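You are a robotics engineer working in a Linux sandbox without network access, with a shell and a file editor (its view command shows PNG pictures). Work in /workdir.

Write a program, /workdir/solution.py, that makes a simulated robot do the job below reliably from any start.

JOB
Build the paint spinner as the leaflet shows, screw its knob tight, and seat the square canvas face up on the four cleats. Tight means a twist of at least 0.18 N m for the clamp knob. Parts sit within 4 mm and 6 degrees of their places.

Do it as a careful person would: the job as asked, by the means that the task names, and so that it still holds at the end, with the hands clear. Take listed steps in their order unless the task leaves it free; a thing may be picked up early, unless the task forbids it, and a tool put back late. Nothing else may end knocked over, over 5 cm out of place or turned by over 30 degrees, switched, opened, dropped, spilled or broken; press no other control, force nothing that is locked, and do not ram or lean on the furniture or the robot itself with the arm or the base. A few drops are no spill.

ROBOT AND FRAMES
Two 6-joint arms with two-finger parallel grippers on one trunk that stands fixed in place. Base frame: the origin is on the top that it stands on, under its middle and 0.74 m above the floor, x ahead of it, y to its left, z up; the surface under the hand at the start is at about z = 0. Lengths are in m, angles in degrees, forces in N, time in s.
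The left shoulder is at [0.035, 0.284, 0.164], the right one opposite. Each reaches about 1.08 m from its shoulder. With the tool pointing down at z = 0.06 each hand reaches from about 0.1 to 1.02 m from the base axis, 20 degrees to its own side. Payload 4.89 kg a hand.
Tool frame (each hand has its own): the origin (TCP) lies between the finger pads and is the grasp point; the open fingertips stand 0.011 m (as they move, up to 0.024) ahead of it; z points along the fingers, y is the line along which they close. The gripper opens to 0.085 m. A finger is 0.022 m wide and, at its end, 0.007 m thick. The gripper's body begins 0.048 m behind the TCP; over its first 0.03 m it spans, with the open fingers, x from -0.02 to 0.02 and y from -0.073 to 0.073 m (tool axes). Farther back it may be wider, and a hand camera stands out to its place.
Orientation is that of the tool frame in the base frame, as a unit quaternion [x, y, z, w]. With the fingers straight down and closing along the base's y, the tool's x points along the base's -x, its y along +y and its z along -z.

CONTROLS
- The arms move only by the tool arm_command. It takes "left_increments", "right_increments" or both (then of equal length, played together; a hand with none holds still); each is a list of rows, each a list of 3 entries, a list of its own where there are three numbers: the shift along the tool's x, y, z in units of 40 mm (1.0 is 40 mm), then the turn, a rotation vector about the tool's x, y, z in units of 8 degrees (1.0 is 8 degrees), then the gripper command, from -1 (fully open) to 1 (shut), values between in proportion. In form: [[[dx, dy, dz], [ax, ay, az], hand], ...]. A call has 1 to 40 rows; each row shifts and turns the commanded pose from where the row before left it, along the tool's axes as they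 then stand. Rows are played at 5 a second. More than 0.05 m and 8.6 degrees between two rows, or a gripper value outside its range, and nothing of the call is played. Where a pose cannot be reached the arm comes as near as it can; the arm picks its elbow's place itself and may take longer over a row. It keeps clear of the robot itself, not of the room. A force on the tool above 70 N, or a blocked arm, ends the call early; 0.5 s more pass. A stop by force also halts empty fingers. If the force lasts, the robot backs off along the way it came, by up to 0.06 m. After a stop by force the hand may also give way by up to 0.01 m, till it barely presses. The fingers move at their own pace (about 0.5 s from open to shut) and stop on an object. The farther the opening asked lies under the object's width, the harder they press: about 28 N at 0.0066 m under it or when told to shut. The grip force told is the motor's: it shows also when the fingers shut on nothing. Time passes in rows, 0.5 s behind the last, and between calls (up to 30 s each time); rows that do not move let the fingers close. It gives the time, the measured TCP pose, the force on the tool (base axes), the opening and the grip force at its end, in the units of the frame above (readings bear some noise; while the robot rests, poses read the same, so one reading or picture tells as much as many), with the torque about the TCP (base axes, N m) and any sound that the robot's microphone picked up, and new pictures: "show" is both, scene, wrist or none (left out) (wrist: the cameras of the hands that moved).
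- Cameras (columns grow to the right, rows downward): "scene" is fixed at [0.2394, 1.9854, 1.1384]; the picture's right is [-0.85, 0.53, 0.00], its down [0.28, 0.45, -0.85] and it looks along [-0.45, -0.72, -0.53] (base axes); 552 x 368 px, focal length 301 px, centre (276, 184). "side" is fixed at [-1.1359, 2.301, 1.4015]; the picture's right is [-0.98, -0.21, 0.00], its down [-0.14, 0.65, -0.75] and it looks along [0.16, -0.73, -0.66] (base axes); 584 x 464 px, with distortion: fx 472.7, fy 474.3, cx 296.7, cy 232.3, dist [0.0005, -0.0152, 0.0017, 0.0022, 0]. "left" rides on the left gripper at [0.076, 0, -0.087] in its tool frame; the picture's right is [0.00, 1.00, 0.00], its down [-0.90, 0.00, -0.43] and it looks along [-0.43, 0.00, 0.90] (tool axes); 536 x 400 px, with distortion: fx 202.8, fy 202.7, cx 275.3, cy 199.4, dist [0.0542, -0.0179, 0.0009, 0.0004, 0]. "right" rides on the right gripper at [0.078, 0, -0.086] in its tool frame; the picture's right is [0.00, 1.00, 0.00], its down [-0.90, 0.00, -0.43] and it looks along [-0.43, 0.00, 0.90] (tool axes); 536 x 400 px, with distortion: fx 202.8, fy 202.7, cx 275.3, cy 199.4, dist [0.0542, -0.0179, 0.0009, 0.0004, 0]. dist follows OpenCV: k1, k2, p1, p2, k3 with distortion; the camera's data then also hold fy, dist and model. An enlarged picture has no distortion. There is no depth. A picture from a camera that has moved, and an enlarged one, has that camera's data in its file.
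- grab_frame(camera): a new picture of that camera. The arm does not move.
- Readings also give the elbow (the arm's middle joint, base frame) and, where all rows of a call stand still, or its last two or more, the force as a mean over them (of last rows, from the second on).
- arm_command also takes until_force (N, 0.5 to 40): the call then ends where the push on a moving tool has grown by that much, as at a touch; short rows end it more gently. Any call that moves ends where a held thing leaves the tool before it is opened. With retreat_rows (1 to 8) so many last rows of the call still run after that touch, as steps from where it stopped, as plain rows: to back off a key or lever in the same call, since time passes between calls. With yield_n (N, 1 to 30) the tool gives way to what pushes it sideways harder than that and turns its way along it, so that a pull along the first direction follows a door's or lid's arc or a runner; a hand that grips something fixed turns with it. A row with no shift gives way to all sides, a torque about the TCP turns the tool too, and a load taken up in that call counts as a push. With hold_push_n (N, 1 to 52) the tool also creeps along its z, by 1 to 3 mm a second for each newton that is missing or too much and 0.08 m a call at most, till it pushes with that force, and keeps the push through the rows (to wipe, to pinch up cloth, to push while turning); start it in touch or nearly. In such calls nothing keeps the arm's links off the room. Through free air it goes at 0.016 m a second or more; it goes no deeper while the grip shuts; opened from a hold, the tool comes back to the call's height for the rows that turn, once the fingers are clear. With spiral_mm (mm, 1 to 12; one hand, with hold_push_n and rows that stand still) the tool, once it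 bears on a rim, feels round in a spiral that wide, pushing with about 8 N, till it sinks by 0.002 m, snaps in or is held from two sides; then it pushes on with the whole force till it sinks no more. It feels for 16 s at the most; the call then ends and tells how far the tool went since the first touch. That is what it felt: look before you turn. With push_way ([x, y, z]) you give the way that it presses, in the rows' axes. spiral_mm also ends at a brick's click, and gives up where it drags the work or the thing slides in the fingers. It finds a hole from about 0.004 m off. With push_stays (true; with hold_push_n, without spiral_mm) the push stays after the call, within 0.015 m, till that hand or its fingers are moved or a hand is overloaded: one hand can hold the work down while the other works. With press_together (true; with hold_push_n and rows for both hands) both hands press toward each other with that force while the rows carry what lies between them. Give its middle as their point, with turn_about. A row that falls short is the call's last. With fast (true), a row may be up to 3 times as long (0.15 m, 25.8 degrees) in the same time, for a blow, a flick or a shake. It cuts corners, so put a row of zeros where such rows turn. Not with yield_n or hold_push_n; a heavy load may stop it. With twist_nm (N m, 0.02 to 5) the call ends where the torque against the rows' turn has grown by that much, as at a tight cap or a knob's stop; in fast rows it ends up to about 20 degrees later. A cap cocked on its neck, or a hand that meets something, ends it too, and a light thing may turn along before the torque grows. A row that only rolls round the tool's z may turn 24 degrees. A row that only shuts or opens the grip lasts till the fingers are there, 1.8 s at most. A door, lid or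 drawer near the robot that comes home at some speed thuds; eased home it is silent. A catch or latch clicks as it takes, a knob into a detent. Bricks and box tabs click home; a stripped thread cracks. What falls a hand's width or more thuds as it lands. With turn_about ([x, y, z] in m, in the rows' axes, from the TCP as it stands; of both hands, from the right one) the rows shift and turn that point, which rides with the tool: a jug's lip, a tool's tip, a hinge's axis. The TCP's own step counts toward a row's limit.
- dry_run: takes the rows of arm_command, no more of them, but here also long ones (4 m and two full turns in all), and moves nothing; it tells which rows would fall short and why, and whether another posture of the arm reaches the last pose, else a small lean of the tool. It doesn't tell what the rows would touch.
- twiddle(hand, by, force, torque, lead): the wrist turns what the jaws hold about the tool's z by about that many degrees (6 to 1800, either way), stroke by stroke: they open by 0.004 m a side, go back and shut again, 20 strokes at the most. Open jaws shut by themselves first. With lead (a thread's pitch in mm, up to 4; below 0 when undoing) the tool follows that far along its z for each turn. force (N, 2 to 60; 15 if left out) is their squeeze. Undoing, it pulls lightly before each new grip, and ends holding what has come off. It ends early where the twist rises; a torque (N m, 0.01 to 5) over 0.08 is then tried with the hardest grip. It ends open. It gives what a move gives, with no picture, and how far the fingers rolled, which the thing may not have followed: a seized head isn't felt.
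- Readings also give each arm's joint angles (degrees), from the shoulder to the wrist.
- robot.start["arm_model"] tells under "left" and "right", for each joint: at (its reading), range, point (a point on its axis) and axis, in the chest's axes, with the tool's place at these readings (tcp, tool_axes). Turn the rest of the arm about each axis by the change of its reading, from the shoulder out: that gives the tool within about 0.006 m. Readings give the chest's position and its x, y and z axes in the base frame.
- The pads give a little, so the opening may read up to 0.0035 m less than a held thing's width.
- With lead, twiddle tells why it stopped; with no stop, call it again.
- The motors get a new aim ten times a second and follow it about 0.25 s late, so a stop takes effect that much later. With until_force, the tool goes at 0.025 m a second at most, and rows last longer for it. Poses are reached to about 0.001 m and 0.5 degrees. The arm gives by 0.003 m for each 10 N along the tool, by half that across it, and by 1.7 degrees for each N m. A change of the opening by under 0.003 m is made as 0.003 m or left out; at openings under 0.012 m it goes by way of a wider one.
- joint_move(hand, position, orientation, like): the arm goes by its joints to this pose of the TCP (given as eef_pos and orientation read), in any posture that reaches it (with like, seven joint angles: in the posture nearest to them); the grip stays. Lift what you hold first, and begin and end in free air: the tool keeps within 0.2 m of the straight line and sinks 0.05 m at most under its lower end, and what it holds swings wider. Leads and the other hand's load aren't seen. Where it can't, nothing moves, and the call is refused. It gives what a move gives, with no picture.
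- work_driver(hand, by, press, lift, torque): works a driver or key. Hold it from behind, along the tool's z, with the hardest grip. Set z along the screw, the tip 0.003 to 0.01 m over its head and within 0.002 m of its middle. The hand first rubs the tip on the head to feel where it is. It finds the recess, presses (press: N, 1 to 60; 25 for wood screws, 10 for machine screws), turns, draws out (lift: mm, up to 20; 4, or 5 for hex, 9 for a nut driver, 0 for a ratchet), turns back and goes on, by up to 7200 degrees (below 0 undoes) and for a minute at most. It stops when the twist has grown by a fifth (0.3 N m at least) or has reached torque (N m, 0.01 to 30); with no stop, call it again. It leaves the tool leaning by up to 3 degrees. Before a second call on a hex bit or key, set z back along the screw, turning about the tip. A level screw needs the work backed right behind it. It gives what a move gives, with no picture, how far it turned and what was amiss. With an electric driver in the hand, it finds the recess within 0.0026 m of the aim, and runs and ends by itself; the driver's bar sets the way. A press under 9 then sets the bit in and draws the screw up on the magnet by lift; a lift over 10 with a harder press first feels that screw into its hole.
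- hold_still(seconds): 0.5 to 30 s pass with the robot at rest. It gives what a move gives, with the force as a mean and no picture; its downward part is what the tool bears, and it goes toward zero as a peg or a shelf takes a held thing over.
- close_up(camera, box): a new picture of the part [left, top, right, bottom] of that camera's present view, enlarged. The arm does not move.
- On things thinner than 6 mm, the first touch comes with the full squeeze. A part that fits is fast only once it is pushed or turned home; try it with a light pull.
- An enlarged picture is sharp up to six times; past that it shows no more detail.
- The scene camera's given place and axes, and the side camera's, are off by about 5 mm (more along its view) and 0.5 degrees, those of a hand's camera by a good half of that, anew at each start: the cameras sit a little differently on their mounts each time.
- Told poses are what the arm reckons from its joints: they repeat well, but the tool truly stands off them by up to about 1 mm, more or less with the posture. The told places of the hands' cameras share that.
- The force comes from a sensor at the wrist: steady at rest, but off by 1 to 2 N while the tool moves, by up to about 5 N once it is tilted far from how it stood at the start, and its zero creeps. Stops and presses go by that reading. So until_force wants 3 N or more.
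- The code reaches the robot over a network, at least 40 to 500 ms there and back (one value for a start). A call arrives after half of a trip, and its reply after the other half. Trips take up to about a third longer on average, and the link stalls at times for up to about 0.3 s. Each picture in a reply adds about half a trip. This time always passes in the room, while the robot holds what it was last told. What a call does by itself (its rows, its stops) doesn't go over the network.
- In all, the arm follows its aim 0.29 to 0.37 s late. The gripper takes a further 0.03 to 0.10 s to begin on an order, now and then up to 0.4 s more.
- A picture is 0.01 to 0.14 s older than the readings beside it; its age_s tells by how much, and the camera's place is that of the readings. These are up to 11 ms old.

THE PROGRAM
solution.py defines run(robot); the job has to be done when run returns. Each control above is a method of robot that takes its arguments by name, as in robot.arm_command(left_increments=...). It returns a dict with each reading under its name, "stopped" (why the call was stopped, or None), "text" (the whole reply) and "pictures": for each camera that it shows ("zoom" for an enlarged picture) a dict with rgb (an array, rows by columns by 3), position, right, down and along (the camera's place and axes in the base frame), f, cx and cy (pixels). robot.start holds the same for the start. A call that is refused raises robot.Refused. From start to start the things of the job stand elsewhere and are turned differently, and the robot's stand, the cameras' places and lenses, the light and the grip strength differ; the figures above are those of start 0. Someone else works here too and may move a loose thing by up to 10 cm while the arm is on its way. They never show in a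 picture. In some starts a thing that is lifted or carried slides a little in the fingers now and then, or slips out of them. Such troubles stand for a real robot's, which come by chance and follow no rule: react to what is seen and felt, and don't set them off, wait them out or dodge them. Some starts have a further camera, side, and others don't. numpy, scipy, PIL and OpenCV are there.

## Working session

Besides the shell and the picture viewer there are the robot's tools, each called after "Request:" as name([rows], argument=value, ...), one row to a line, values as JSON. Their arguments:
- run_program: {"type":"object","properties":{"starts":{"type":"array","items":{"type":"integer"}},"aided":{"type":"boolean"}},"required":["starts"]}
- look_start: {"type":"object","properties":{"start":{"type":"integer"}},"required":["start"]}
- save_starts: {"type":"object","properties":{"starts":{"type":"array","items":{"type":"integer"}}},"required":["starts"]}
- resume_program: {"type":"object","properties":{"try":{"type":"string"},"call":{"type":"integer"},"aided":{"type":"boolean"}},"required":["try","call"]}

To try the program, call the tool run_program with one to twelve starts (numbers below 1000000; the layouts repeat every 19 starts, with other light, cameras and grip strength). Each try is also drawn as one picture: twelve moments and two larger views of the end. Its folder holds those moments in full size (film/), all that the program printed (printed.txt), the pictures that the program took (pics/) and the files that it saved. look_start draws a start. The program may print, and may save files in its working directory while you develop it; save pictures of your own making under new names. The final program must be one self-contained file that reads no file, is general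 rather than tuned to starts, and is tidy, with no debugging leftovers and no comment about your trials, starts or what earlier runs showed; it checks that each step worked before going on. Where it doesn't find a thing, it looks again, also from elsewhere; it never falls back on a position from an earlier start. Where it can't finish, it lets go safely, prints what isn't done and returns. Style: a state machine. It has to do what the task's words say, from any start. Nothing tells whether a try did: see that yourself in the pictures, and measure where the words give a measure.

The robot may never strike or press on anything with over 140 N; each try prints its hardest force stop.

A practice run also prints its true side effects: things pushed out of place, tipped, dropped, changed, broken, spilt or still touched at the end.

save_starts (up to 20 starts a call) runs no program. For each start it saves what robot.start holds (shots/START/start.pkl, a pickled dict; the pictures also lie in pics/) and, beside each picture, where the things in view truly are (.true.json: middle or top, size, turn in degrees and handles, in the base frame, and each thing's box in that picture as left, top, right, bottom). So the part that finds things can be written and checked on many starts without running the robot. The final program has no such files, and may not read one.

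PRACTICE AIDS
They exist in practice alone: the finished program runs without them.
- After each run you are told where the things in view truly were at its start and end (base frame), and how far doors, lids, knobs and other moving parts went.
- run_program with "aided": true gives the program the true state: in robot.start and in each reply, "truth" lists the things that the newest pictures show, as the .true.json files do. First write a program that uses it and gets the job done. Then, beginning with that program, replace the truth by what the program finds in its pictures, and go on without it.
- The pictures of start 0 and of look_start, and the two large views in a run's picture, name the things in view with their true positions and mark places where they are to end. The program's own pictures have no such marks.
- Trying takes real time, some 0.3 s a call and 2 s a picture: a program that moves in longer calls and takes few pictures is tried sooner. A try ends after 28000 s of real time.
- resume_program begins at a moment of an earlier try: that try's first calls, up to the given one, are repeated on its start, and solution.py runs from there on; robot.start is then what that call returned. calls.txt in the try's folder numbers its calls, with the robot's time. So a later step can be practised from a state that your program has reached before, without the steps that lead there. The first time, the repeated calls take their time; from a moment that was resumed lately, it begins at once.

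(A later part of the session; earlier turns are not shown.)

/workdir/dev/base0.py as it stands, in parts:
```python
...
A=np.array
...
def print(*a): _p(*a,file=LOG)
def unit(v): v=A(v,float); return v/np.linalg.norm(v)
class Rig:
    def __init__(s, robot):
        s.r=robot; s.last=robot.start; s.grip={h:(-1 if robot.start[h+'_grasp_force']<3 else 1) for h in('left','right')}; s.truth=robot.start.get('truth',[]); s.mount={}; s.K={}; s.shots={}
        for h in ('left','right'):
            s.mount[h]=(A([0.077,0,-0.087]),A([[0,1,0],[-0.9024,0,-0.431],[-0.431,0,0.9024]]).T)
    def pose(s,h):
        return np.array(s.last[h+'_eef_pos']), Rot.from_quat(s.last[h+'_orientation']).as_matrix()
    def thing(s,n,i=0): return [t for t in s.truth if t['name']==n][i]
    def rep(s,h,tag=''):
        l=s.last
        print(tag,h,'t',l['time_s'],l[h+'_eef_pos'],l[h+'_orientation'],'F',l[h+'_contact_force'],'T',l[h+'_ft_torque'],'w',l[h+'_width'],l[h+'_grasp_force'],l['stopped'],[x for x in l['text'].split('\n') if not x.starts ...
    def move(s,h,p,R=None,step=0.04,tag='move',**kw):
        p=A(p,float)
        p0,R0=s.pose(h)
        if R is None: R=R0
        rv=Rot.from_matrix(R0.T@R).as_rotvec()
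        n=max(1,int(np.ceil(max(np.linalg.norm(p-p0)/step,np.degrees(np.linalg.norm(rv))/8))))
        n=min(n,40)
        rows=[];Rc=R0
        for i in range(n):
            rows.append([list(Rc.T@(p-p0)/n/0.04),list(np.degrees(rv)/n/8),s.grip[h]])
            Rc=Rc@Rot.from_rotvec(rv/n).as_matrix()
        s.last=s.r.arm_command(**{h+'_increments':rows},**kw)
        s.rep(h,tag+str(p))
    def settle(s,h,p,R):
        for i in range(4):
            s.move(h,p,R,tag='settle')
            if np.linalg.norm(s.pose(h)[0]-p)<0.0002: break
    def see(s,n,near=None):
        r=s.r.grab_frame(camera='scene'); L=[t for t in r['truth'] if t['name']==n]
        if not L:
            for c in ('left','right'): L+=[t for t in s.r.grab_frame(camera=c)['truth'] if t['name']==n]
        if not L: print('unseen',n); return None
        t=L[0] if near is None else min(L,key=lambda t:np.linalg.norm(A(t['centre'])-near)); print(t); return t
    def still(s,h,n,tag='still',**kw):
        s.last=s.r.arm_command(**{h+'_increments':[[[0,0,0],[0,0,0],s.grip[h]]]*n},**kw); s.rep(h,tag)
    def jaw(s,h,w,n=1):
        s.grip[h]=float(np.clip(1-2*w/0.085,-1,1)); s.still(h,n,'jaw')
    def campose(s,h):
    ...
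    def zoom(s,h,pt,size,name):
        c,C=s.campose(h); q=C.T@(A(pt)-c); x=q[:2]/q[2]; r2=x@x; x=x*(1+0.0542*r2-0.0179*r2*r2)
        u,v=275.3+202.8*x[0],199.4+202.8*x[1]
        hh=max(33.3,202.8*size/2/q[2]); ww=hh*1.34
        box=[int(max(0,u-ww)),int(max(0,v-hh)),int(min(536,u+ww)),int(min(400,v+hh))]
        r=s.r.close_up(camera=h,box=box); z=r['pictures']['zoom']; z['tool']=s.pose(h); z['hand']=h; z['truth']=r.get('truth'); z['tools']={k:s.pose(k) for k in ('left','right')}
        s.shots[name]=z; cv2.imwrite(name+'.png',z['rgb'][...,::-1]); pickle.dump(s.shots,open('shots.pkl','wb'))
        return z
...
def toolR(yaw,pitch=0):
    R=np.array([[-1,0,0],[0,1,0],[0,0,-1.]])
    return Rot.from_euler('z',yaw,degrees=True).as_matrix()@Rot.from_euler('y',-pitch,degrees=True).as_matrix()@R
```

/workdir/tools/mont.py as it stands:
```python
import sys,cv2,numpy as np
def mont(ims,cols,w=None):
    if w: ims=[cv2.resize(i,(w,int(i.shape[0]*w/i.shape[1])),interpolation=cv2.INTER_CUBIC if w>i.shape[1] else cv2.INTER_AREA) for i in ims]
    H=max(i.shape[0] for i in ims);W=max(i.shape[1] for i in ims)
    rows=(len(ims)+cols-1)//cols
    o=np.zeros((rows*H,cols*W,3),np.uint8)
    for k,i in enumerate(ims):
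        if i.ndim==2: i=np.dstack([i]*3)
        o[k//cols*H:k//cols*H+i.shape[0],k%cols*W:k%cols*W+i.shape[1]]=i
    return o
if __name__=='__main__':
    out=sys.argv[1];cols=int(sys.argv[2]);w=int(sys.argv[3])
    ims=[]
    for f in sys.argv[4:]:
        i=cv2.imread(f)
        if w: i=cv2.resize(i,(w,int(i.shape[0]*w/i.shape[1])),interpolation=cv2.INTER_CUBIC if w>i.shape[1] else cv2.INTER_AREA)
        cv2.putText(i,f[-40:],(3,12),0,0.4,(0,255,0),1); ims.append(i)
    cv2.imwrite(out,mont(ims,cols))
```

```bash
cd /workdir; r=runs/007_start1; sed -E 's/T \[[^]]*\]//; s/stopped in row ([0-9]+).*/STOP \1/; s/None \[\]//; s/ t [0-9.]+//; s/right/R/; s/left/L/' $r/log.txt | grep -vE "^jaw|0.2 +\]" | cut -c1-330 | sed -n '1,100p'; python3 tools/mont.py pics/m1.png 5 380 $r/{bearing,hub,lower,upper,washer}_hover.png $r/{bearing,hub,lower,upper,washer}_done.png
```

```text
move[ 0.35 -0.3   0.3 ] R [0.3501, -0.2999, 0.2992] [0.0, 1.0, 0.0, 0.002] F [0.4, -0.1, 0.3]  w 0.0851 0.1 
move[0.35 0.3  0.3 ] L [0.3496, 0.2997, 0.2996] [0.0, 1.0, -0.002, 0.002] F [0.2, -0.2, 0.3]  w 0.0851 0.1 
{'name': 'thrust bearing', 'centre': [0.308, -0.15, 0.014], 'size': [0.032, 0.032, 0.01], 'yaw': 74.0, 'tilt': 0, 'foot_top_z': [0.009, 0.019]}
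settle[ 0.308  -0.15    0.0745] R [0.3082, -0.1495, 0.0747] [0.0, 1.0, -0.001, 0.0] F [-0.1, 0.0, 0.6]  w 0.0502 0.0 
settle[ 0.308  -0.15    0.0745] R [0.308, -0.1509, 0.0745] [0.0, 1.0, 0.0, 0.0] F [-0.4, -0.1, 0.5]  w 0.0502 0.1 
settle[ 0.308  -0.15    0.0745] R [0.3081, -0.15, 0.0743] [0.0, 1.0, 0.0, 0.0] F [-0.5, -0.4, 0.6]  w 0.0502 0.1 
settle[ 0.308  -0.15    0.0745] R [0.3081, -0.15, 0.0743] [0.0, 1.0, 0.0, 0.0] F [-0.4, -0.4, 0.2]  w 0.0502 0.0 
move[ 0.308  -0.15    0.0345] R [0.3076, -0.1496, 0.0347] [0.0, 1.0, 0.0, 0.0] F [0.0, -0.1, 0.2]  w 0.0502 0.1 
settle[ 0.409  -0.049   0.1027] R [0.4087, -0.0497, 0.103] [0.0, 1.0, 0.0, 0.0] F [-0.4, 0.1, -0.2]  w 0.0297 36.1 
settle[ 0.409  -0.049   0.1027] R [0.409, -0.0485, 0.1028] [0.0, 1.0, 0.0, 0.0] F [-0.5, -0.1, -0.4]  w 0.0297 36.8 
settle[ 0.409  -0.049   0.1027] R [0.409, -0.0497, 0.1028] [0.0, 1.0, 0.0, 0.0] F [-0.3, -0.2, -0.3]  w 0.0297 36.3 
settle[ 0.409  -0.049   0.1027] R [0.4089, -0.0487, 0.1026] [0.0, 1.0, 0.0, 0.0] F [-0.2, -0.1, -0.1]  w 0.0297 36.7 
settle[ 0.379  -0.049   0.0947] R [0.379, -0.0489, 0.0947] [0.0, 1.0, 0.0, 0.001] F [0.1, -0.3, -0.1]  w 0.0297 37.0 
move[ 0.379  -0.049   0.0547] R [0.3788, -0.0491, 0.0883] [0.0, 1.0, 0.0, 0.001] F [-0.4, 0.1, 0.0]  w 0.0297 36.6 STOP 6
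still R [0.3778, -0.0489, 0.0566] [0.0, 1.0, 0.001, 0.006] F [0.1, 0.0, 0.6]  w 0.0297 36.4 STOP 5
move[ 0.3778 -0.0489  0.0547] R [0.3779, -0.0488, 0.0565] [0.0, 1.0, 0.0, 0.003] F [-1.7, -1.4, 5.2]  w 0.0297 36.7 
still R [0.3779, -0.0488, 0.0565] [0.0, 1.0, 0.0, 0.003] F [-1.7, -1.1, 5.2]  w 0.0297 36.4 
move[ 0.378  -0.0486  0.1065] R [0.3777, -0.049, 0.1051] [0.0, 1.0, 0.001, -0.002] F [0.4, 0.0, -0.3]  w 0.0495 0.1 
{'name': 'thrust bearing', 'centre': [0.379, -0.049, 0.038], 'size': [0.032, 0.032, 0.01], 'yaw': 68.0, 'tilt': 0, 'foot_top_z': [0.033, 0.043]}
{'name': 'spinner hub', 'centre': [0.207, -0.002, 0.039], 'size': [0.058, 0.058, 0.059], 'yaw': -85.0, 'tilt': 0, 'foot_top_z': [0.009, 0.068]}
settle[ 0.207 -0.002  0.092] R [0.207, -0.0017, 0.0923] [-0.044, 0.999, 0.002, 0.0] F [0.0, 0.0, 0.5]  w 0.0809 0.1 
settle[ 0.207 -0.002  0.092] R [0.2072, -0.0018, 0.0926] [-0.044, 0.999, 0.003, 0.001] F [0.0, 0.0, 0.5]  w 0.0809 0.1 
settle[ 0.207 -0.002  0.092] R [0.2071, -0.0019, 0.0915] [-0.044, 0.999, -0.003, 0.0] F [-0.2, -0.4, 0.6]  w 0.0809 0.0 
settle[ 0.207 -0.002  0.092] R [0.2071, -0.0019, 0.0916] [-0.044, 0.999, -0.002, 0.0] F [-0.4, -0.4, 0.5]  w 0.0809 0.1 
move[ 0.207 -0.002  0.052] R [0.2068, -0.0022, 0.0528] [-0.04, 0.999, 0.002, 0.0] F [0.1, 0.1, 0.3]  w 0.0809 0.0 
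settle[ 0.409  -0.049   0.1212] R [0.4085, -0.0484, 0.1216] [0.0, 1.0, 0.0, -0.001] F [-0.4, 0.1, 0.2]  w 0.0578 36.6 
settle[ 0.409  -0.049   0.1212] R [0.4093, -0.0493, 0.1211] [0.0, 1.0, 0.0, -0.001] F [-0.4, -0.3, -0.9]  w 0.0578 36.7 
settle[ 0.409  -0.049   0.1212] R [0.4085, -0.0484, 0.1218] [0.0, 1.0, -0.001, 0.003] F [-0.1, -0.2, -0.2]  w 0.0578 37.0 
settle[ 0.409  -0.049   0.1212] R [0.4088, -0.0494, 0.1214] [0.0, 1.0, 0.0, -0.001] F [-0.5, 0.3, -0.3]  w 0.0578 37.2 
settle[ 0.379  -0.049   0.1132] R [0.3792, -0.0493, 0.1127] [0.0, 1.0, 0.0, -0.001] F [0.0, -0.2, -0.5]  w 0.0578 36.7 
settle[ 0.379  -0.049   0.1132] R [0.3792, -0.0492, 0.1124] [0.0, 1.0, 0.0, -0.001] F [-0.2, -0.1, -0.4]  w 0.0578 36.5 
settle[ 0.379  -0.049   0.1132] R [0.3794, -0.0484, 0.114] [0.0, 1.0, 0.0, 0.003] F [0.2, -0.6, -0.6]  w 0.0578 36.8 
settle[ 0.379  -0.049   0.1132] R [0.3784, -0.049, 0.1126] [0.0, 1.0, 0.0, -0.001] F [0.3, -0.1, -0.2]  w 0.0578 36.5 
move[ 0.379  -0.049   0.0832] R [0.3793, -0.0487, 0.087] [0.0, 1.0, 0.0, -0.001] F [0.1, -0.3, 0.9]  w 0.0578 36.1 STOP 15
still R [0.3792, -0.0487, 0.087] [0.0, 1.0, 0.0, -0.001] F [-0.1, -0.4, 0.6]  w 0.0578 36.3 
move[ 0.378  -0.0487  0.1371] R [0.3785, -0.049, 0.1369] [0.0, 1.0, 0.001, 0.0] F [0.1, -0.4, -0.5]  w 0.0805 0.0 
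{'name': 'spinner hub', 'centre': [0.379, -0.049, 0.073], 'size': [0.058, 0.058, 0.059], 'yaw': -90.0, 'tilt': 0, 'foot_top_z': [0.043, 0.102]}
move[ 0.35 -0.3   0.3 ] R [0.3493, -0.2998, 0.3007] [0.0, 1.0, 0.002, 0.003] F [-0.2, 0.0, 0.0]  w 0.0805 0.1 
{'name': 'lower arm', 'centre': [0.344, 0.205, 0.015], 'size': [0.244, 0.022, 0.012], 'yaw': 91.0, 'tilt': 0, 'foot_top_z': [0.009, 0.021]}
settle[0.3432 0.25   0.075 ] L [0.3442, 0.2498, 0.0752] [0.713, -0.701, 0.0, -0.001] F [0.5, -0.5, 0.6]  w 0.0403 0.0 
settle[0.3432 0.25   0.075 ] L [0.3431, 0.2498, 0.0758] [0.713, -0.701, 0.001, -0.002] F [0.3, -0.3, 0.4]  w 0.0403 0.0 
settle[0.3432 0.25   0.075 ] L [0.3431, 0.2498, 0.0748] [0.713, -0.701, 0.001, -0.002] F [-0.1, -0.7, 0.4]  w 0.0403 0.1 
settle[0.3432 0.25   0.075 ] L [0.3431, 0.2499, 0.0747] [0.713, -0.701, 0.0, 0.005] F [-0.2, -0.4, 0.6]  w 0.0403 0.0 
move[0.3432 0.25   0.035 ] L [0.3432, 0.2508, 0.0347] [0.716, -0.698, -0.001, -0.001] F [0.3, -0.4, 0.9]  w 0.0403 0.1 
{'name': 'spinner hub', 'centre': [0.379, -0.049, 0.073], 'size': [0.058, 0.058, 0.059], 'yaw': -90.0, 'tilt': 0, 'foot_top_z': [0.043, 0.102]}
settle[ 0.454 -0.049  0.14 ] L [0.4533, -0.0485, 0.1396] [-0.003, 1.0, 0.001, -0.002] F [-0.5, -0.2, -0.1]  w 0.0221 37.1 
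settle[ 0.454 -0.049  0.14 ] L [0.4545, -0.0492, 0.1402] [0.002, 1.0, 0.001, -0.001] F [-0.2, 0.0, 0.1]  w 0.0221 37.2 
settle[ 0.454 -0.049  0.14 ] L [0.4534, -0.0491, 0.141] [-0.003, 1.0, 0.001, 0.003] F [0.0, -0.2, -0.1]  w 0.0221 36.9 
settle[ 0.454 -0.049  0.14 ] L [0.4546, -0.0491, 0.1392] [0.002, 1.0, -0.004, -0.001] F [0.1, -0.8, 0.2]  w 0.0221 36.5 
settle[ 0.424 -0.049  0.132] L [0.4237, -0.0483, 0.1321] [0.002, 1.0, 0.0, 0.0] F [0.0, -0.7, -0.4]  w 0.0221 37.3 
settle[ 0.424 -0.049  0.132] L [0.4239, -0.0493, 0.1317] [-0.003, 1.0, 0.001, 0.0] F [0.7, -0.6, -0.1]  w 0.0221 36.8 
settle[ 0.424 -0.049  0.132] L [0.4236, -0.049, 0.1326] [0.002, 1.0, 0.001, 0.001] F [0.8, -0.6, -0.1]  w 0.0221 36.9 
settle[ 0.424 -0.049  0.132] L [0.4251, -0.0492, 0.1324] [-0.003, 1.0, 0.001, -0.004] F [0.7, -0.4, -0.1]  w 0.0221 36.9 
move[ 0.424  -0.049   0.0965] L [0.4234, -0.0496, 0.1013] [0.003, 1.0, 0.0, 0.002] F [0.6, -0.5, 0.9]  w 0.0221 36.5 STOP 18
still L [0.4234, -0.0496, 0.1013] [0.003, 1.0, 0.0, 0.002] F [0.6, -0.5, 0.8]  w 0.0221 36.2 
move[ 0.4233 -0.0485  0.1515] L [0.4233, -0.0486, 0.1513] [-0.002, 1.0, 0.0, 0.003] F [0.2, -0.6, -0.2]  w 0.0403 0.0 
{'name': 'lower arm', 'centre': [0.378, -0.049, 0.081], 'size': [0.244, 0.022, 0.012], 'yaw': -1.0, 'tilt': 0, 'foot_top_z': [0.075, 0.087]}
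{'name': 'upper arm', 'centre': [0.429, 0.235, 0.015], 'size': [0.244, 0.022, 0.012], 'yaw': -105.0, 'tilt': 0, 'foot_top_z': [0.009, 0.021]}
settle[0.4406 0.2785 0.075 ] L [0.4408, 0.2787, 0.0748] [-0.609, 0.793, 0.003, 0.001] F [0.0, -0.7, 0.6]  w 0.0403 0.2 
settle[0.4406 0.2785 0.075 ] L [0.4407, 0.2778, 0.0753] [-0.605, 0.796, -0.001, -0.002] F [-0.4, -0.5, 0.6]  w 0.0403 0.1 
settle[0.4406 0.2785 0.075 ] L [0.4407, 0.2788, 0.0752] [-0.609, 0.793, -0.001, -0.001] F [0.2, -0.7, 0.5]  w 0.0403 0.0 
settle[0.4406 0.2785 0.075 ] L [0.4407, 0.2788, 0.0751] [-0.609, 0.793, 0.002, 0.002] F [0.1, -0.7, 0.8]  w 0.0403 0.1 
move[0.4406 0.2785 0.035 ] L [0.4407, 0.2776, 0.0348] [-0.609, 0.793, -0.001, -0.003] F [0.4, -0.1, 0.6]  w 0.0403 0.0 
{'name': 'spinner hub', 'centre': [0.379, -0.049, 0.073], 'size': [0.058, 0.058, 0.059], 'yaw': -90.0, 'tilt': 0, 'foot_top_z': [0.043, 0.102]}
settle[0.379  0.026  0.1401] L [0.3793, 0.0263, 0.1403] [-0.707, 0.707, -0.003, -0.002] F [0.5, -0.6, 0.0]  w 0.0221 36.6 
settle[0.379  0.026  0.1401] L [0.3791, 0.026, 0.1403] [-0.707, 0.707, 0.001, 0.002] F [0.3, -0.8, -0.2]  w 0.0221 36.9 
settle[0.379  0.026  0.1401] L [0.3792, 0.026, 0.1403] [-0.707, 0.707, 0.001, 0.002] F [0.3, -0.7, -0.1]  w 0.0221 37.1 
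settle[0.379  0.026  0.1401] L [0.3792, 0.0262, 0.1401] [-0.707, 0.707, 0.001, -0.004] F [0.2, -0.7, -0.4]  w 0.0221 37.1 
settle[ 0.379  -0.004   0.1321] L [0.3786, -0.0046, 0.1314] [0.707, -0.707, 0.001, 0.0] F [0.2, -0.3, 0.0]  w 0.0221 36.8 
settle[ 0.379  -0.004   0.1321] L [0.3788, -0.0042, 0.1323] [0.707, -0.707, 0.002, 0.001] F [0.5, -0.1, 0.0]  w 0.0221 36.5 
settle[ 0.379  -0.004   0.1321] L [0.3797, -0.0035, 0.1322] [-0.707, 0.707, 0.002, 0.003] F [0.4, -0.7, 0.1]  w 0.0221 37.0 
settle[ 0.379  -0.004   0.1321] L [0.3786, -0.0046, 0.1318] [0.707, -0.707, 0.001, 0.0] F [0.8, -0.7, -0.2]  w 0.0221 36.7 
move[ 0.379  -0.004   0.0966] L [0.3788, -0.0042, 0.1072] [0.707, -0.707, 0.002, 0.001] F [0.0, -0.3, 1.2]  w 0.0221 36.5 STOP 15
still L [0.3788, -0.0043, 0.1072] [0.707, -0.707, 0.002, 0.001] F [0.0, -0.7, 0.8]  w 0.0221 36.3 
move[ 0.3788 -0.0043  0.1572] L [0.3788, -0.0046, 0.1572] [-0.707, 0.707, 0.002, 0.0] F [0.7, -0.5, 0.6]  w 0.0403 0.0 
{'name': 'upper arm', 'centre': [0.379, -0.048, 0.086], 'size': [0.244, 0.022, 0.012], 'yaw': -90.0, 'tilt': 7, 'foot_top_z': [0.078, 0.093]}
move[0.35 0.3  0.3 ] L [0.3493, 0.2996, 0.2994] [0.0, 1.0, -0.001, -0.001] F [-0.2, -0.4, 0.3]  w 0.0403 0.1 
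{'name': 'brass washer', 'centre': [0.245, -0.215, 0.019], 'size': [0.031, 0.031, 0.004], 'yaw': -90.0, 'tilt': 0, 'foot_top_z': [0.017, 0.021]}
settle[ 0.245 -0.215  0.08 ] R [0.2441, -0.215, 0.0803] [0.0, 1.0, -0.001, 0.0] F [0.6, 0.3, 0.4]  w 0.0505 0.0 
settle[ 0.245 -0.215  0.08 ] R [0.246, -0.2151, 0.08] [0.0, 1.0, -0.001, 0.0] F [0.0, 0.2, 0.3]  w 0.0505 0.1 
settle[ 0.245 -0.215  0.08 ] R [0.2449, -0.2149, 0.0797] [0.0, 1.0, -0.001, 0.0] F [0.3, 0.1, 0.3]  w 0.0505 0.0 
settle[ 0.245 -0.215  0.08 ] R [0.2448, -0.2149, 0.0796] [0.0, 1.0, 0.003, 0.0] F [0.3, 0.1, 0.5]  w 0.0505 0.0 
move[ 0.245 -0.215  0.04 ] R [0.2449, -0.2155, 0.0405] [0.0, 1.0, -0.001, -0.001] F [-0.1, 0.0, 0.3]  w 0.0505 0.0 
settle[ 0.4002 -0.0278  0.1376] R [0.3992, -0.0275, 0.1376] [-0.384, 0.924, 0.001, -0.001] F [0.0, 0.3, 0.1]  w 0.0307 37.0 
settle[ 0.4002 -0.0278  0.1376] R [0.4008, -0.0289, 0.1376] [-0.383, 0.924, 0.002, -0.002] F [0.0, 0.3, 0.0]  w 0.0307 36.9 
settle[ 0.4002 -0.0278  0.1376] R [0.4003, -0.0277, 0.1375] [-0.379, 0.926, 0.0, 0.003] F [0.2, 0.4, -0.3]  w 0.0307 37.2 
settle[ 0.379  -0.049   0.1296] R [0.379, -0.0487, 0.1304] [-0.383, 0.924, -0.002, -0.003] F [0.3, 0.3, 0.0]  w 0.0307 36.3 
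settle[ 0.379  -0.049   0.1296] R [0.3787, -0.0485, 0.1293] [-0.383, 0.924, 0.0, 0.003] F [0.3, 0.2, 0.1]  w 0.0307 36.5 
settle[ 0.379  -0.049   0.1296] R [0.3787, -0.0496, 0.129] [-0.383, 0.924, 0.002, -0.002] F [0.3, 0.5, -0.3]  w 0.0307 36.6 
settle[ 0.379  -0.049   0.1296] R [0.3799, -0.0486, 0.1303] [-0.383, 0.924, -0.003, 0.001] F [0.2, 0.4, -0.3]  w 0.0307 36.8 
move[ 0.379  -0.049   0.1061] R [0.3794, -0.0492, 0.1166] [-0.383, 0.924, -0.002, 0.001] F [0.1, 0.2, 0.8]  w 0.0307 36.8 STOP 10
still R [0.3795, -0.0492, 0.1166] [-0.383, 0.924, -0.001, 0.0] F [-0.1, -0.1, 0.9]  w 0.0307 37.1 
move[ 0.3796 -0.0492  0.1665] R [0.379, -0.0498, 0.167] [-0.383, 0.924, -0.001, 0.001] F [0.1, 0.4, -0.6]  w 0.0495 0.1 
{'name': 'brass washer', 'centre': [0.379, -0.049, 0.094], 'size': [0.031, 0.031, 0.004], 'yaw': -45.0, 'tilt': 7, 'foot_top_z': [0.089, 0.098]}
{'name': 'clamp knob', 'centre': [0.098, -0.03, 0.008], 'size': [0.035, 0.035, 0.016], 'yaw': -107.0, 'tilt': 0, 'foot_top_z': [0.0, 0.016]}
settle[ 0.098 -0.03   0.069] R [0.0985, -0.03, 0.0687] [0.003, 1.0, 0.001, -0.002] F [0.3, 0.7, 0.4]  w 0.0554 0.2 
settle[ 0.098 -0.03   0.069] R [0.0972, -0.0288, 0.0691] [-0.002, 1.0, 0.002, 0.003] F [0.3, 0.1, -0.1]  w 0.0554 0.1 
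settle[ 0.098 -0.03   0.069] R [0.0982, -0.031, 0.0691] [0.003, 1.0, -0.002, -0.001] F [0.1, 0.4, -0.2]  w 0.0554 0.0 
settle[ 0.098 -0.03   0.069] R [0.0983, -0.0301, 0.0689] [-0.002, 1.0, -0.002, -0.001] F [0.3, 0.1, 0.0]  w 0.0554 0.1 
move[ 0.098 -0.03   0.029] R [0.0978, -0.0293, 0.0294] [-0.002, 1.0, 0.003, -0.001] F [-0.1, 0.2, 0.3]  w 0.0554 0.0 
```

View /workdir/pics/m1.png

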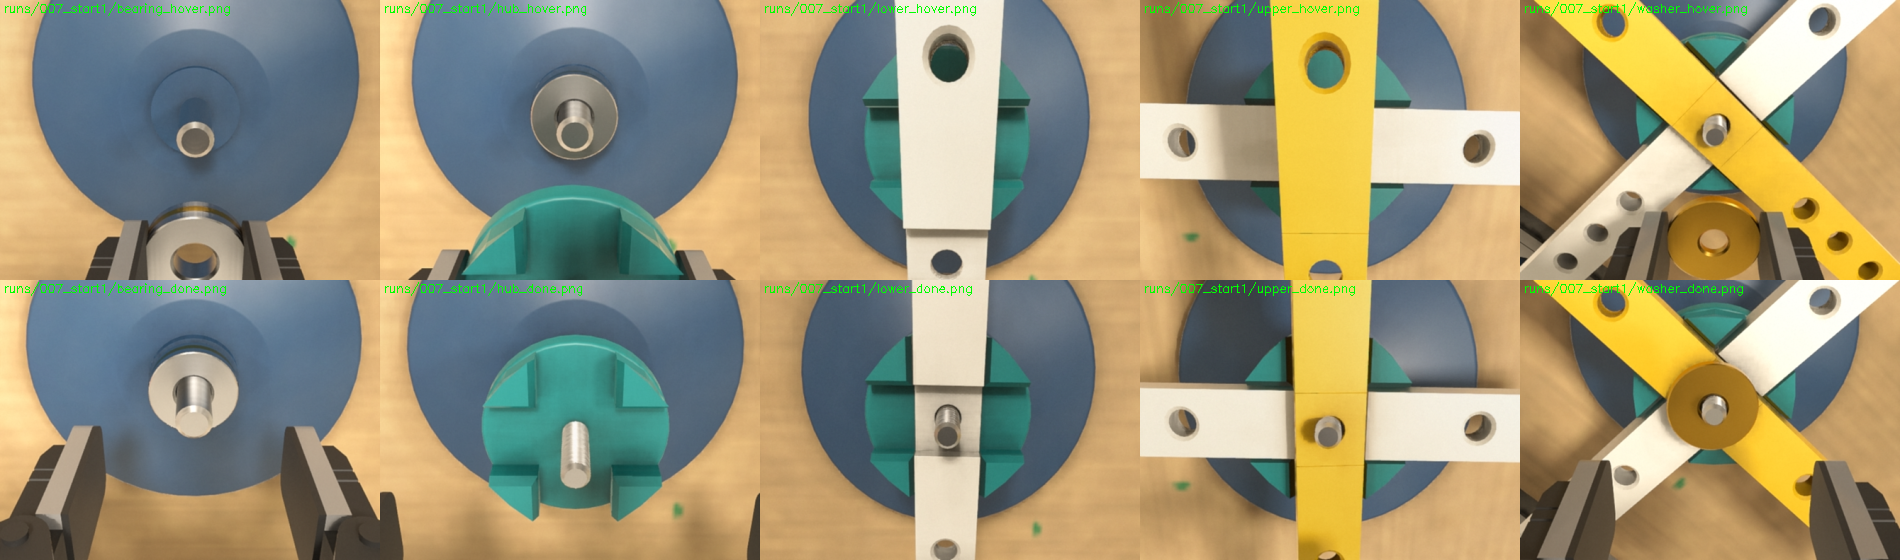

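```bash
cd /workdir; cat dev/base0.py > solution.py; cat >> solution.py <<'E'
def run(robot):
    g=Rig(robot); h='right'
    p,R=g.pose(h); st={'p':p.copy(),'R':R.copy()}
    def go(p,R,step=0.04,tag='',tail=0,**kw):
        p=A(p,float);p0,R0=st['p'],st['R']
        rv=Rot.from_matrix(R0.T@R).as_rotvec()
        n=max(1,int(np.ceil(max(np.linalg.norm(p-p0)/step,np.degrees(np.linalg.norm(rv))/8))))
        rows=[];Rc=R0
        for i in range(n):
            rows.append([list(Rc.T@(p-p0)/n/0.04),list(np.degrees(rv)/n/8),-1]); Rc=Rc@Rot.from_rotvec(rv/n).as_matrix()
        rows+=[[[0,0,0],[0,0,0],-1]]*tail
        g.last=robot.arm_command(**{h+'_increments':rows},**kw); st['p']=p;st['R']=R
        q,Q=g.pose(h)
        print(tag,np.round((q-p)*1000,1),np.round(Rot.from_matrix(Q@R.T).as_rotvec(degrees=True),2),g.last[h+'_joint angles'] if 'x' in tag else '')
    P=A([0.38,-0.05,0.15])
    go(P,toolR(0),tag='big')
    for i in range(2): go(P,toolR(0),tag='zero')
    for i in list(range(1,9))+list(range(7,-1,-1)): go(P+[0.0002*i,0,0],toolR(0),tag=f'x{i}')
    for i in list(range(1,5))+list(range(3,-1,-1)): go(P,toolR(0.2*i),tag=f'yaw{i}')
    rng=np.random.default_rng(0)
    for i in range(6):
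        go(P+rng.uniform(-0.05,0.05,3)+[0,0,0.05],toolR(rng.uniform(-30,30)),tag='away')
        go(P,toolR(0),tag='back',tail=i%2*5)
        go(P-[0,0,0.006],toolR(0),step=0.002,tag='  down',until_force=5)
        go(P-[0,0,0.012],toolR(0),step=0.002,tag='  down',until_force=5)
E
```

```text
(no output)
```

Request:
run_program(starts=[1], aided=true)

```text
start 1: the program ran to its end; ended at 78 s after 51 calls; force stops 0; side effects: none; picture: runs/008_start1/film.png
truly, at the start (base frame, m): spinner foot middle [0.379, -0.049, 0.037], turned 92.0 degrees; thrust bearing middle [0.308, -0.15, 0.014], turned 74.0 degrees; spinner hub middle [0.207, -0.002, 0.039], turned -85.0 degrees; lower arm middle [0.344, 0.205, 0.015], turned 91.0 degrees; upper arm middle [0.429, 0.235, 0.015], turned -105.0 degrees; brass washer middle [0.245, -0.215, 0.019], turned -90.0 degrees; canvas cleat middle [0.401, -0.191, 0.033], turned 167.0 degrees; canvas cleat middle [0.318, -0.419, 0.033], turned -146.0 degrees; canvas cleat middle [0.457, -0.387, 0.033], turned 89.0 degrees; canvas cleat middle [0.403, -0.261, 0.033], turned 82.0 degrees; square canvas middle [0.44, -0.285, 0.085], turned -90.0 degrees; clamp knob middle [0.098, -0.03, 0.008], turned -107.0 degrees; spinner leaflet middle [0.633, -0.065, 0.133], turned -90.0 degrees; spinner board middle [0.355, -0.035, 0.017], turned -90.0 degrees
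truly, at the end (base frame, m): spinner foot middle [0.379, -0.049, 0.037], turned 92.0 degrees; thrust bearing middle [0.308, -0.15, 0.014], turned 74.0 degrees; spinner hub middle [0.207, -0.002, 0.039], turned -85.0 degrees; lower arm middle [0.344, 0.205, 0.015], turned 91.0 degrees; upper arm middle [0.429, 0.235, 0.015], turned -105.0 degrees; brass washer middle [0.245, -0.215, 0.019], turned -90.0 degrees; canvas cleat middle [0.401, -0.191, 0.033], turned 167.0 degrees; canvas cleat middle [0.318, -0.419, 0.033], turned -146.0 degrees; canvas cleat middle [0.457, -0.387, 0.033], turned 89.0 degrees; canvas cleat middle [0.403, -0.261, 0.033], turned 82.0 degrees; square canvas middle [0.44, -0.285, 0.085], turned -90.0 degrees; clamp knob middle [0.098, -0.03, 0.008], turned -107.0 degrees; spinner board middle [0.355, -0.035, 0.017], turned -90.0 degrees; spinner leaflet middle [0.633, -0.065, 0.133], turned -90.0 degrees
```

```bash
cd /workdir; cat $(ls -d runs/* | tail -1)/log.txt
```

```text
big [-0.6  0.4  0.3] [-0.23 -0.11  0.  ] 
zero [-0.3  0.1 -0.2] [0. 0. 0.] 
zero [-0.3  0.1 -0.2] [0. 0. 0.] 
x1 [-0.5  0.1 -0.2] [0. 0. 0.] [33.3, 4.2, 0.0, 115.8, 120.1, 90.0, 33.3]
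x2 [ 0.5  0.1 -0.4] [0. 0. 0.] [33.2, 4.3, 0.0, 115.7, 120.0, 90.0, 33.2]
x3 [ 0.2  0.  -0.4] [0. 0. 0.] [33.2, 4.3, 0.0, 115.8, 120.1, 90.0, 33.2]
x4 [ 0.   0.  -0.4] [0. 0. 0.] [33.2, 4.3, 0.0, 115.8, 120.1, 90.0, 33.2]
x5 [-0.2  0.  -0.4] [0. 0. 0.] [33.2, 4.3, 0.0, 115.8, 120.1, 90.0, 33.2]
x6 [-0.4  0.  -0.4] [0. 0. 0.] [33.2, 4.3, 0.0, 115.8, 120.1, 90.0, 33.2]
x7 [ 0.7  0.3 -0.3] [0. 0. 0.] [33.1, 4.4, 0.0, 115.7, 120.0, 90.0, 33.1]
x8 [ 0.4  0.2 -0.3] [0. 0. 0.] [33.1, 4.4, 0.0, 115.7, 120.1, 90.0, 33.1]
x7 [ 0.6  0.2 -0.3] [0. 0. 0.] [33.1, 4.4, 0.0, 115.7, 120.1, 90.0, 33.1]
x6 [ 0.8  0.2 -0.3] [0. 0. 0.] [33.1, 4.4, 0.0, 115.7, 120.1, 90.0, 33.1]
x5 [-0.2  0.1 -0.3] [0. 0. 0.] [33.2, 4.3, 0.0, 115.8, 120.1, 90.0, 33.2]
x4 [ 0.   0.1 -0.3] [0. 0. 0.] [33.2, 4.3, 0.0, 115.8, 120.1, 90.0, 33.2]
x3 [ 0.2  0.1 -0.3] [0. 0. 0.] [33.2, 4.3, 0.0, 115.8, 120.1, 90.0, 33.2]
x2 [ 0.5  0.1 -0.3] [0. 0. 0.] [33.2, 4.3, 0.0, 115.8, 120.1, 90.0, 33.2]
x1 [ 0.6  0.1 -0.3] [0. 0. 0.] [33.2, 4.3, 0.0, 115.8, 120.1, 90.0, 33.2]
x0 [-0.3  0.   0.6] [0. 0. 0.] [33.3, 4.1, 0.0, 115.8, 119.9, 90.0, 33.3]
yaw1 [-0.3  0.   0.6] [ 0.   0.  -0.2] 
yaw2 [-0.3  0.1  0.6] [0.   0.   0.06] 
yaw3 [-0.3  0.1  0.6] [ 0.    0.   -0.14] 
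yaw4 [-0.2  0.1  0.6] [ 0.    0.   -0.34] 
yaw3 [-0.2  0.1  0.6] [ 0.    0.   -0.14] 
yaw2 [-0.2  0.1  0.6] [0.   0.   0.06] 
yaw1 [-0.2  0.1  0.6] [ 0.   0.  -0.2] 
yaw0 [-0.2  0.1  0.6] [0. 0. 0.] 
away [0.6 0.1 0.2] [ 0.14  0.08 -0.18] 
back [0.6 0.5 0.4] [-0.11  0.    0.  ] 
  down [0.3 0.3 0.1] [ 0.    0.   -0.23] 
  down [0.6 0.3 0. ] [ 0.    0.   -0.23] 
away [0.1 0.2 0.1] [-0.09 -0.24  0.01] 
back [0.  0.2 0.1] [ 0.    0.   -0.23] 
  down [-0.2  0.2  0. ] [ 0.    0.   -0.23] 
  down [ 0.1  0.4 -0.3] [ 0.    0.   -0.23] 
away [ 0.5  0.4 -0.5] [-0.19  0.17 -0.18] 
back [ 0.1  0.4 -0.4] [ 0.   -0.23  0.  ] 
  down [-0.2  0.4 -0.6] [-0.11 -0.23 -0.11] 
  down [0.  0.4 0.2] [-0.11 -0.23 -0.11] 
away [0.2 0.3 0.2] [0.13 0.09 0.01] 
back [0.2 0.2 0. ] [0.   0.23 0.  ] 
  down [ 0.   0.1 -0.4] [0.   0.23 0.  ] 
  down [-0.2  0.1 -0.2] [0.   0.23 0.  ] 
away [ 0.1 -0.1  0.5] [ 0.12  0.22 -0.06] 
back [0.7 0.3 0. ] [0.   0.11 0.  ] 
  down [-0.1  0.1 -0.1] [ 0.    0.23 -0.11] 
  down [ 0.2  0.5 -0.5] [ 0.    0.23 -0.11] 
away [0.5 0.5 0.6] [ 0.01 -0.11  0.  ] 
back [-0.2  0.3  0.3] [ 0.23 -0.11  0.  ] 
  down [ 0.5  0.3 -0.1] [ 0.23 -0.11  0.  ] 
  down [ 0.5  0.4 -0.2] [ 0.11 -0.11  0.  ] 
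```

```bash
cd /workdir
python3 - <<'E'
s=open('/workdir/dev/base0.py').read()
s=s.replace("        p0,R0=s.pose(h)\n","        p0,R0=s.cmd[h]\n")
s=s.replace("        s.rep(h,tag+str(p))","        s.cmd[h]=(p,R)\n        if s.last['stopped']:\n            u=unit(p-p0); s.cmd[h]=(p0+u*(u@(s.pose(h)[0]-p0)),R)\n        if np.linalg.norm(s.cmd[h][0]-s.pose(h)[0])>0.004: s.sync(h); s.rep(h,'OFF'+str(p))\n        elif kw: s.rep(h,tag+str(p))")
s=s.replace("    def thing(s","    def sync(s,h): s.cmd[h]=s.pose(h)\n    def thing(s")
s=s.replace("        for h in ('left','right'):\n","        s.cmd={}\n        for h in ('left','right'):\n            s.sync(h)\n")
s=s.replace("for i in range(4):","for i in range(1):")
s=s.replace("**kw); s.rep(h,tag)\n","**kw); s.rep(h,tag)\n        if kw: s.sync(h)\n")
open('/workdir/dev/base0.py','w').write(s)
E
cat dev/base0.py > solution.py; cat >> solution.py <<'E'
def run(robot):
    g=Rig(robot)
    g.move('right',[0.35,-0.3,0.3],toolR(0))
    g.move('left',[0.35,0.3,0.3],toolR(0))
    F=A(g.thing('spinner foot')['centre'])[:2]
    def pick(h,xy,z,yaw,w):
        g.move(h,[*xy,0.2],toolR(yaw)); g.jaw(h,w); g.settle(h,[*xy,z+0.04],toolR(yaw)); g.move(h,[*xy,z],toolR(yaw),step=0.01); g.jaw(h,0); zz=g.pose(h)[0][2]
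        g.move(h,[*xy,0.2],toolR(yaw)); return zz
    def put(h,xy,ztop,zend,yaw,w,nm,tz):
        R=toolR(yaw); print('PUT',nm,ztop,zend)
        g.move(h,[*xy,0.2],R)
        g.settle(h,[*xy,ztop+0.004],R)
        for k in range(4):
            g.move(h,[*g.cmd[h][0][:2],zend-0.004],R,step=0.002,until_force=4)
            if g.pose(h)[0][2]<zend+0.002: break
            g.still(h,5,hold_push_n=6,spiral_mm=2)
        g.jaw(h,w); g.move(h,g.pose(h)[0]+[0,0,0.05],R); g.zoom(h,[*F,tz],0.09,nm+'_done'); g.move(h,[*xy,0.2],R)
    h='right'
    t=g.see('thrust bearing'); z=pick(h,t['centre'][:2],0.0345,0,0.05)-0.009
    put(h,F,0.065+z,0.033+z,0,0.05,'bearing',0.06); b=g.see('thrust bearing')
    t=g.see('spinner hub'); z=pick(h,t['centre'][:2],0.052,t['yaw']+90,0.08)-0.009
    put(h,F,0.065+z,0.043+z,0,0.08,'hub',0.065); hb=g.see('spinner hub')
    g.move('right',[0.35,-0.3,0.3],toolR(0))
    h='left'; top=0.1025
    for n,dy in (('lower arm',0),('upper arm',90)):
        t=g.see(n); yaw=t['yaw']%180; off=0.042
        z=pick(h,A(t['centre'][:2])-toolR(yaw)[:2,0]*off,0.035,yaw,0.04)-0.009
        hb=g.see('spinner hub'); yaw=(hb['yaw']+45)%90-45+dy
        put(h,F-toolR(yaw)[:2,0]*off,top+z,top-0.0275+z,yaw,0.04,n[:5],top-0.01); g.see(n)
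    g.move('left',[0.35,0.3,0.3],toolR(0))
    h='right'
    t=g.see('brass washer'); z=pick(h,t['centre'][:2],0.040,0,0.05)-0.017
    put(h,F,top+z,top-0.0155+z,45,0.05,'washer',top); g.see('brass washer')
    t=g.see('clamp knob'); z=pick(h,t['centre'][:2],0.029,0,0.055)
    g.move('left',[0.38,0.25,0.25],toolR(-90))
    R=toolR(-90,45); g.jaw('left',0.04)
    g.move('left',[F[0],F[1]+0.12,0.16],R);g.move('left',[F[0],F[1]+0.12,0.09],R,step=0.005,until_force=5); g.jaw('left',0.025)
    g.move(h,[*F,0.2],toolR(45)); g.settle(h,[*F,top+z+0.004],toolR(45))
    g.move(h,[*F,top+z-0.01],toolR(45),step=0.002,until_force=4); g.see('clamp knob')
    g.still(h,5,hold_push_n=6); g.see('clamp knob')
    for i in range(4):
        g.last=robot.twiddle(hand=h,by=(360,1800,1800,1800)[i],lead=1.25,torque=0.3); g.rep(h,'twiddle'); g.sync(h); g.see('clamp knob'); g.see('lower arm'); g.rep('left')
        g.zoom(h,[*F,0.1],0.08,f'tw{i}')
E
```

```text
(no output)
```

Request:
run_program(starts=[1], aided=true)

```text
start 1: the program ran to its end; ended at 424 s after 130 calls; force stops 0; side effects: none; picture: runs/009_start1/film.png
truly, at the start (base frame, m): spinner foot middle [0.379, -0.049, 0.037], turned 92.0 degrees; thrust bearing middle [0.308, -0.15, 0.014], turned 74.0 degrees; spinner hub middle [0.207, -0.002, 0.039], turned -85.0 degrees; lower arm middle [0.344, 0.205, 0.015], turned 91.0 degrees; upper arm middle [0.429, 0.235, 0.015], turned -105.0 degrees; brass washer middle [0.245, -0.215, 0.019], turned -90.0 degrees; canvas cleat middle [0.401, -0.191, 0.033], turned 167.0 degrees; canvas cleat middle [0.318, -0.419, 0.033], turned -146.0 degrees; canvas cleat middle [0.457, -0.387, 0.033], turned 89.0 degrees; canvas cleat middle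 [0.403, -0.261, 0.033], turned 82.0 degrees; square canvas middle [0.44, -0.285, 0.085], turned -90.0 degrees; clamp knob middle [0.098, -0.03, 0.008], turned -107.0 degrees; spinner leaflet middle [0.633, -0.065, 0.133], turned -90.0 degrees; spinner board middle [0.355, -0.035, 0.017], turned -90.0 degrees
truly, at the end (base frame, m): spinner foot middle [0.38, -0.051, 0.037], turned 90.0 degrees; thrust bearing middle [0.38, -0.051, 0.038], turned 66.0 degrees; spinner hub middle [0.38, -0.051, 0.073], turned -90.0 degrees; lower arm middle [0.38, -0.051, 0.081], turned 1.0 degrees; upper arm middle [0.38, -0.051, 0.081], turned -89.0 degrees; brass washer middle [0.38, -0.051, 0.089], turned -41.0 degrees; canvas cleat middle [0.401, -0.191, 0.033], turned 167.0 degrees; canvas cleat middle [0.318, -0.419, 0.033], turned -146.0 degrees; canvas cleat middle [0.457, -0.387, 0.033], turned 89.0 degrees; canvas cleat middle [0.403, -0.261, 0.033], turned 82.0 degrees; square canvas middle [0.44, -0.285, 0.085], turned -90.0 degrees; clamp knob middle [0.38, -0.051, 0.099], turned -105.0 degrees; spinner board middle [0.355, -0.035, 0.017], turned -90.0 degrees; spinner leaflet middle [0.633, -0.065, 0.133], turned -90.0 degrees
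```

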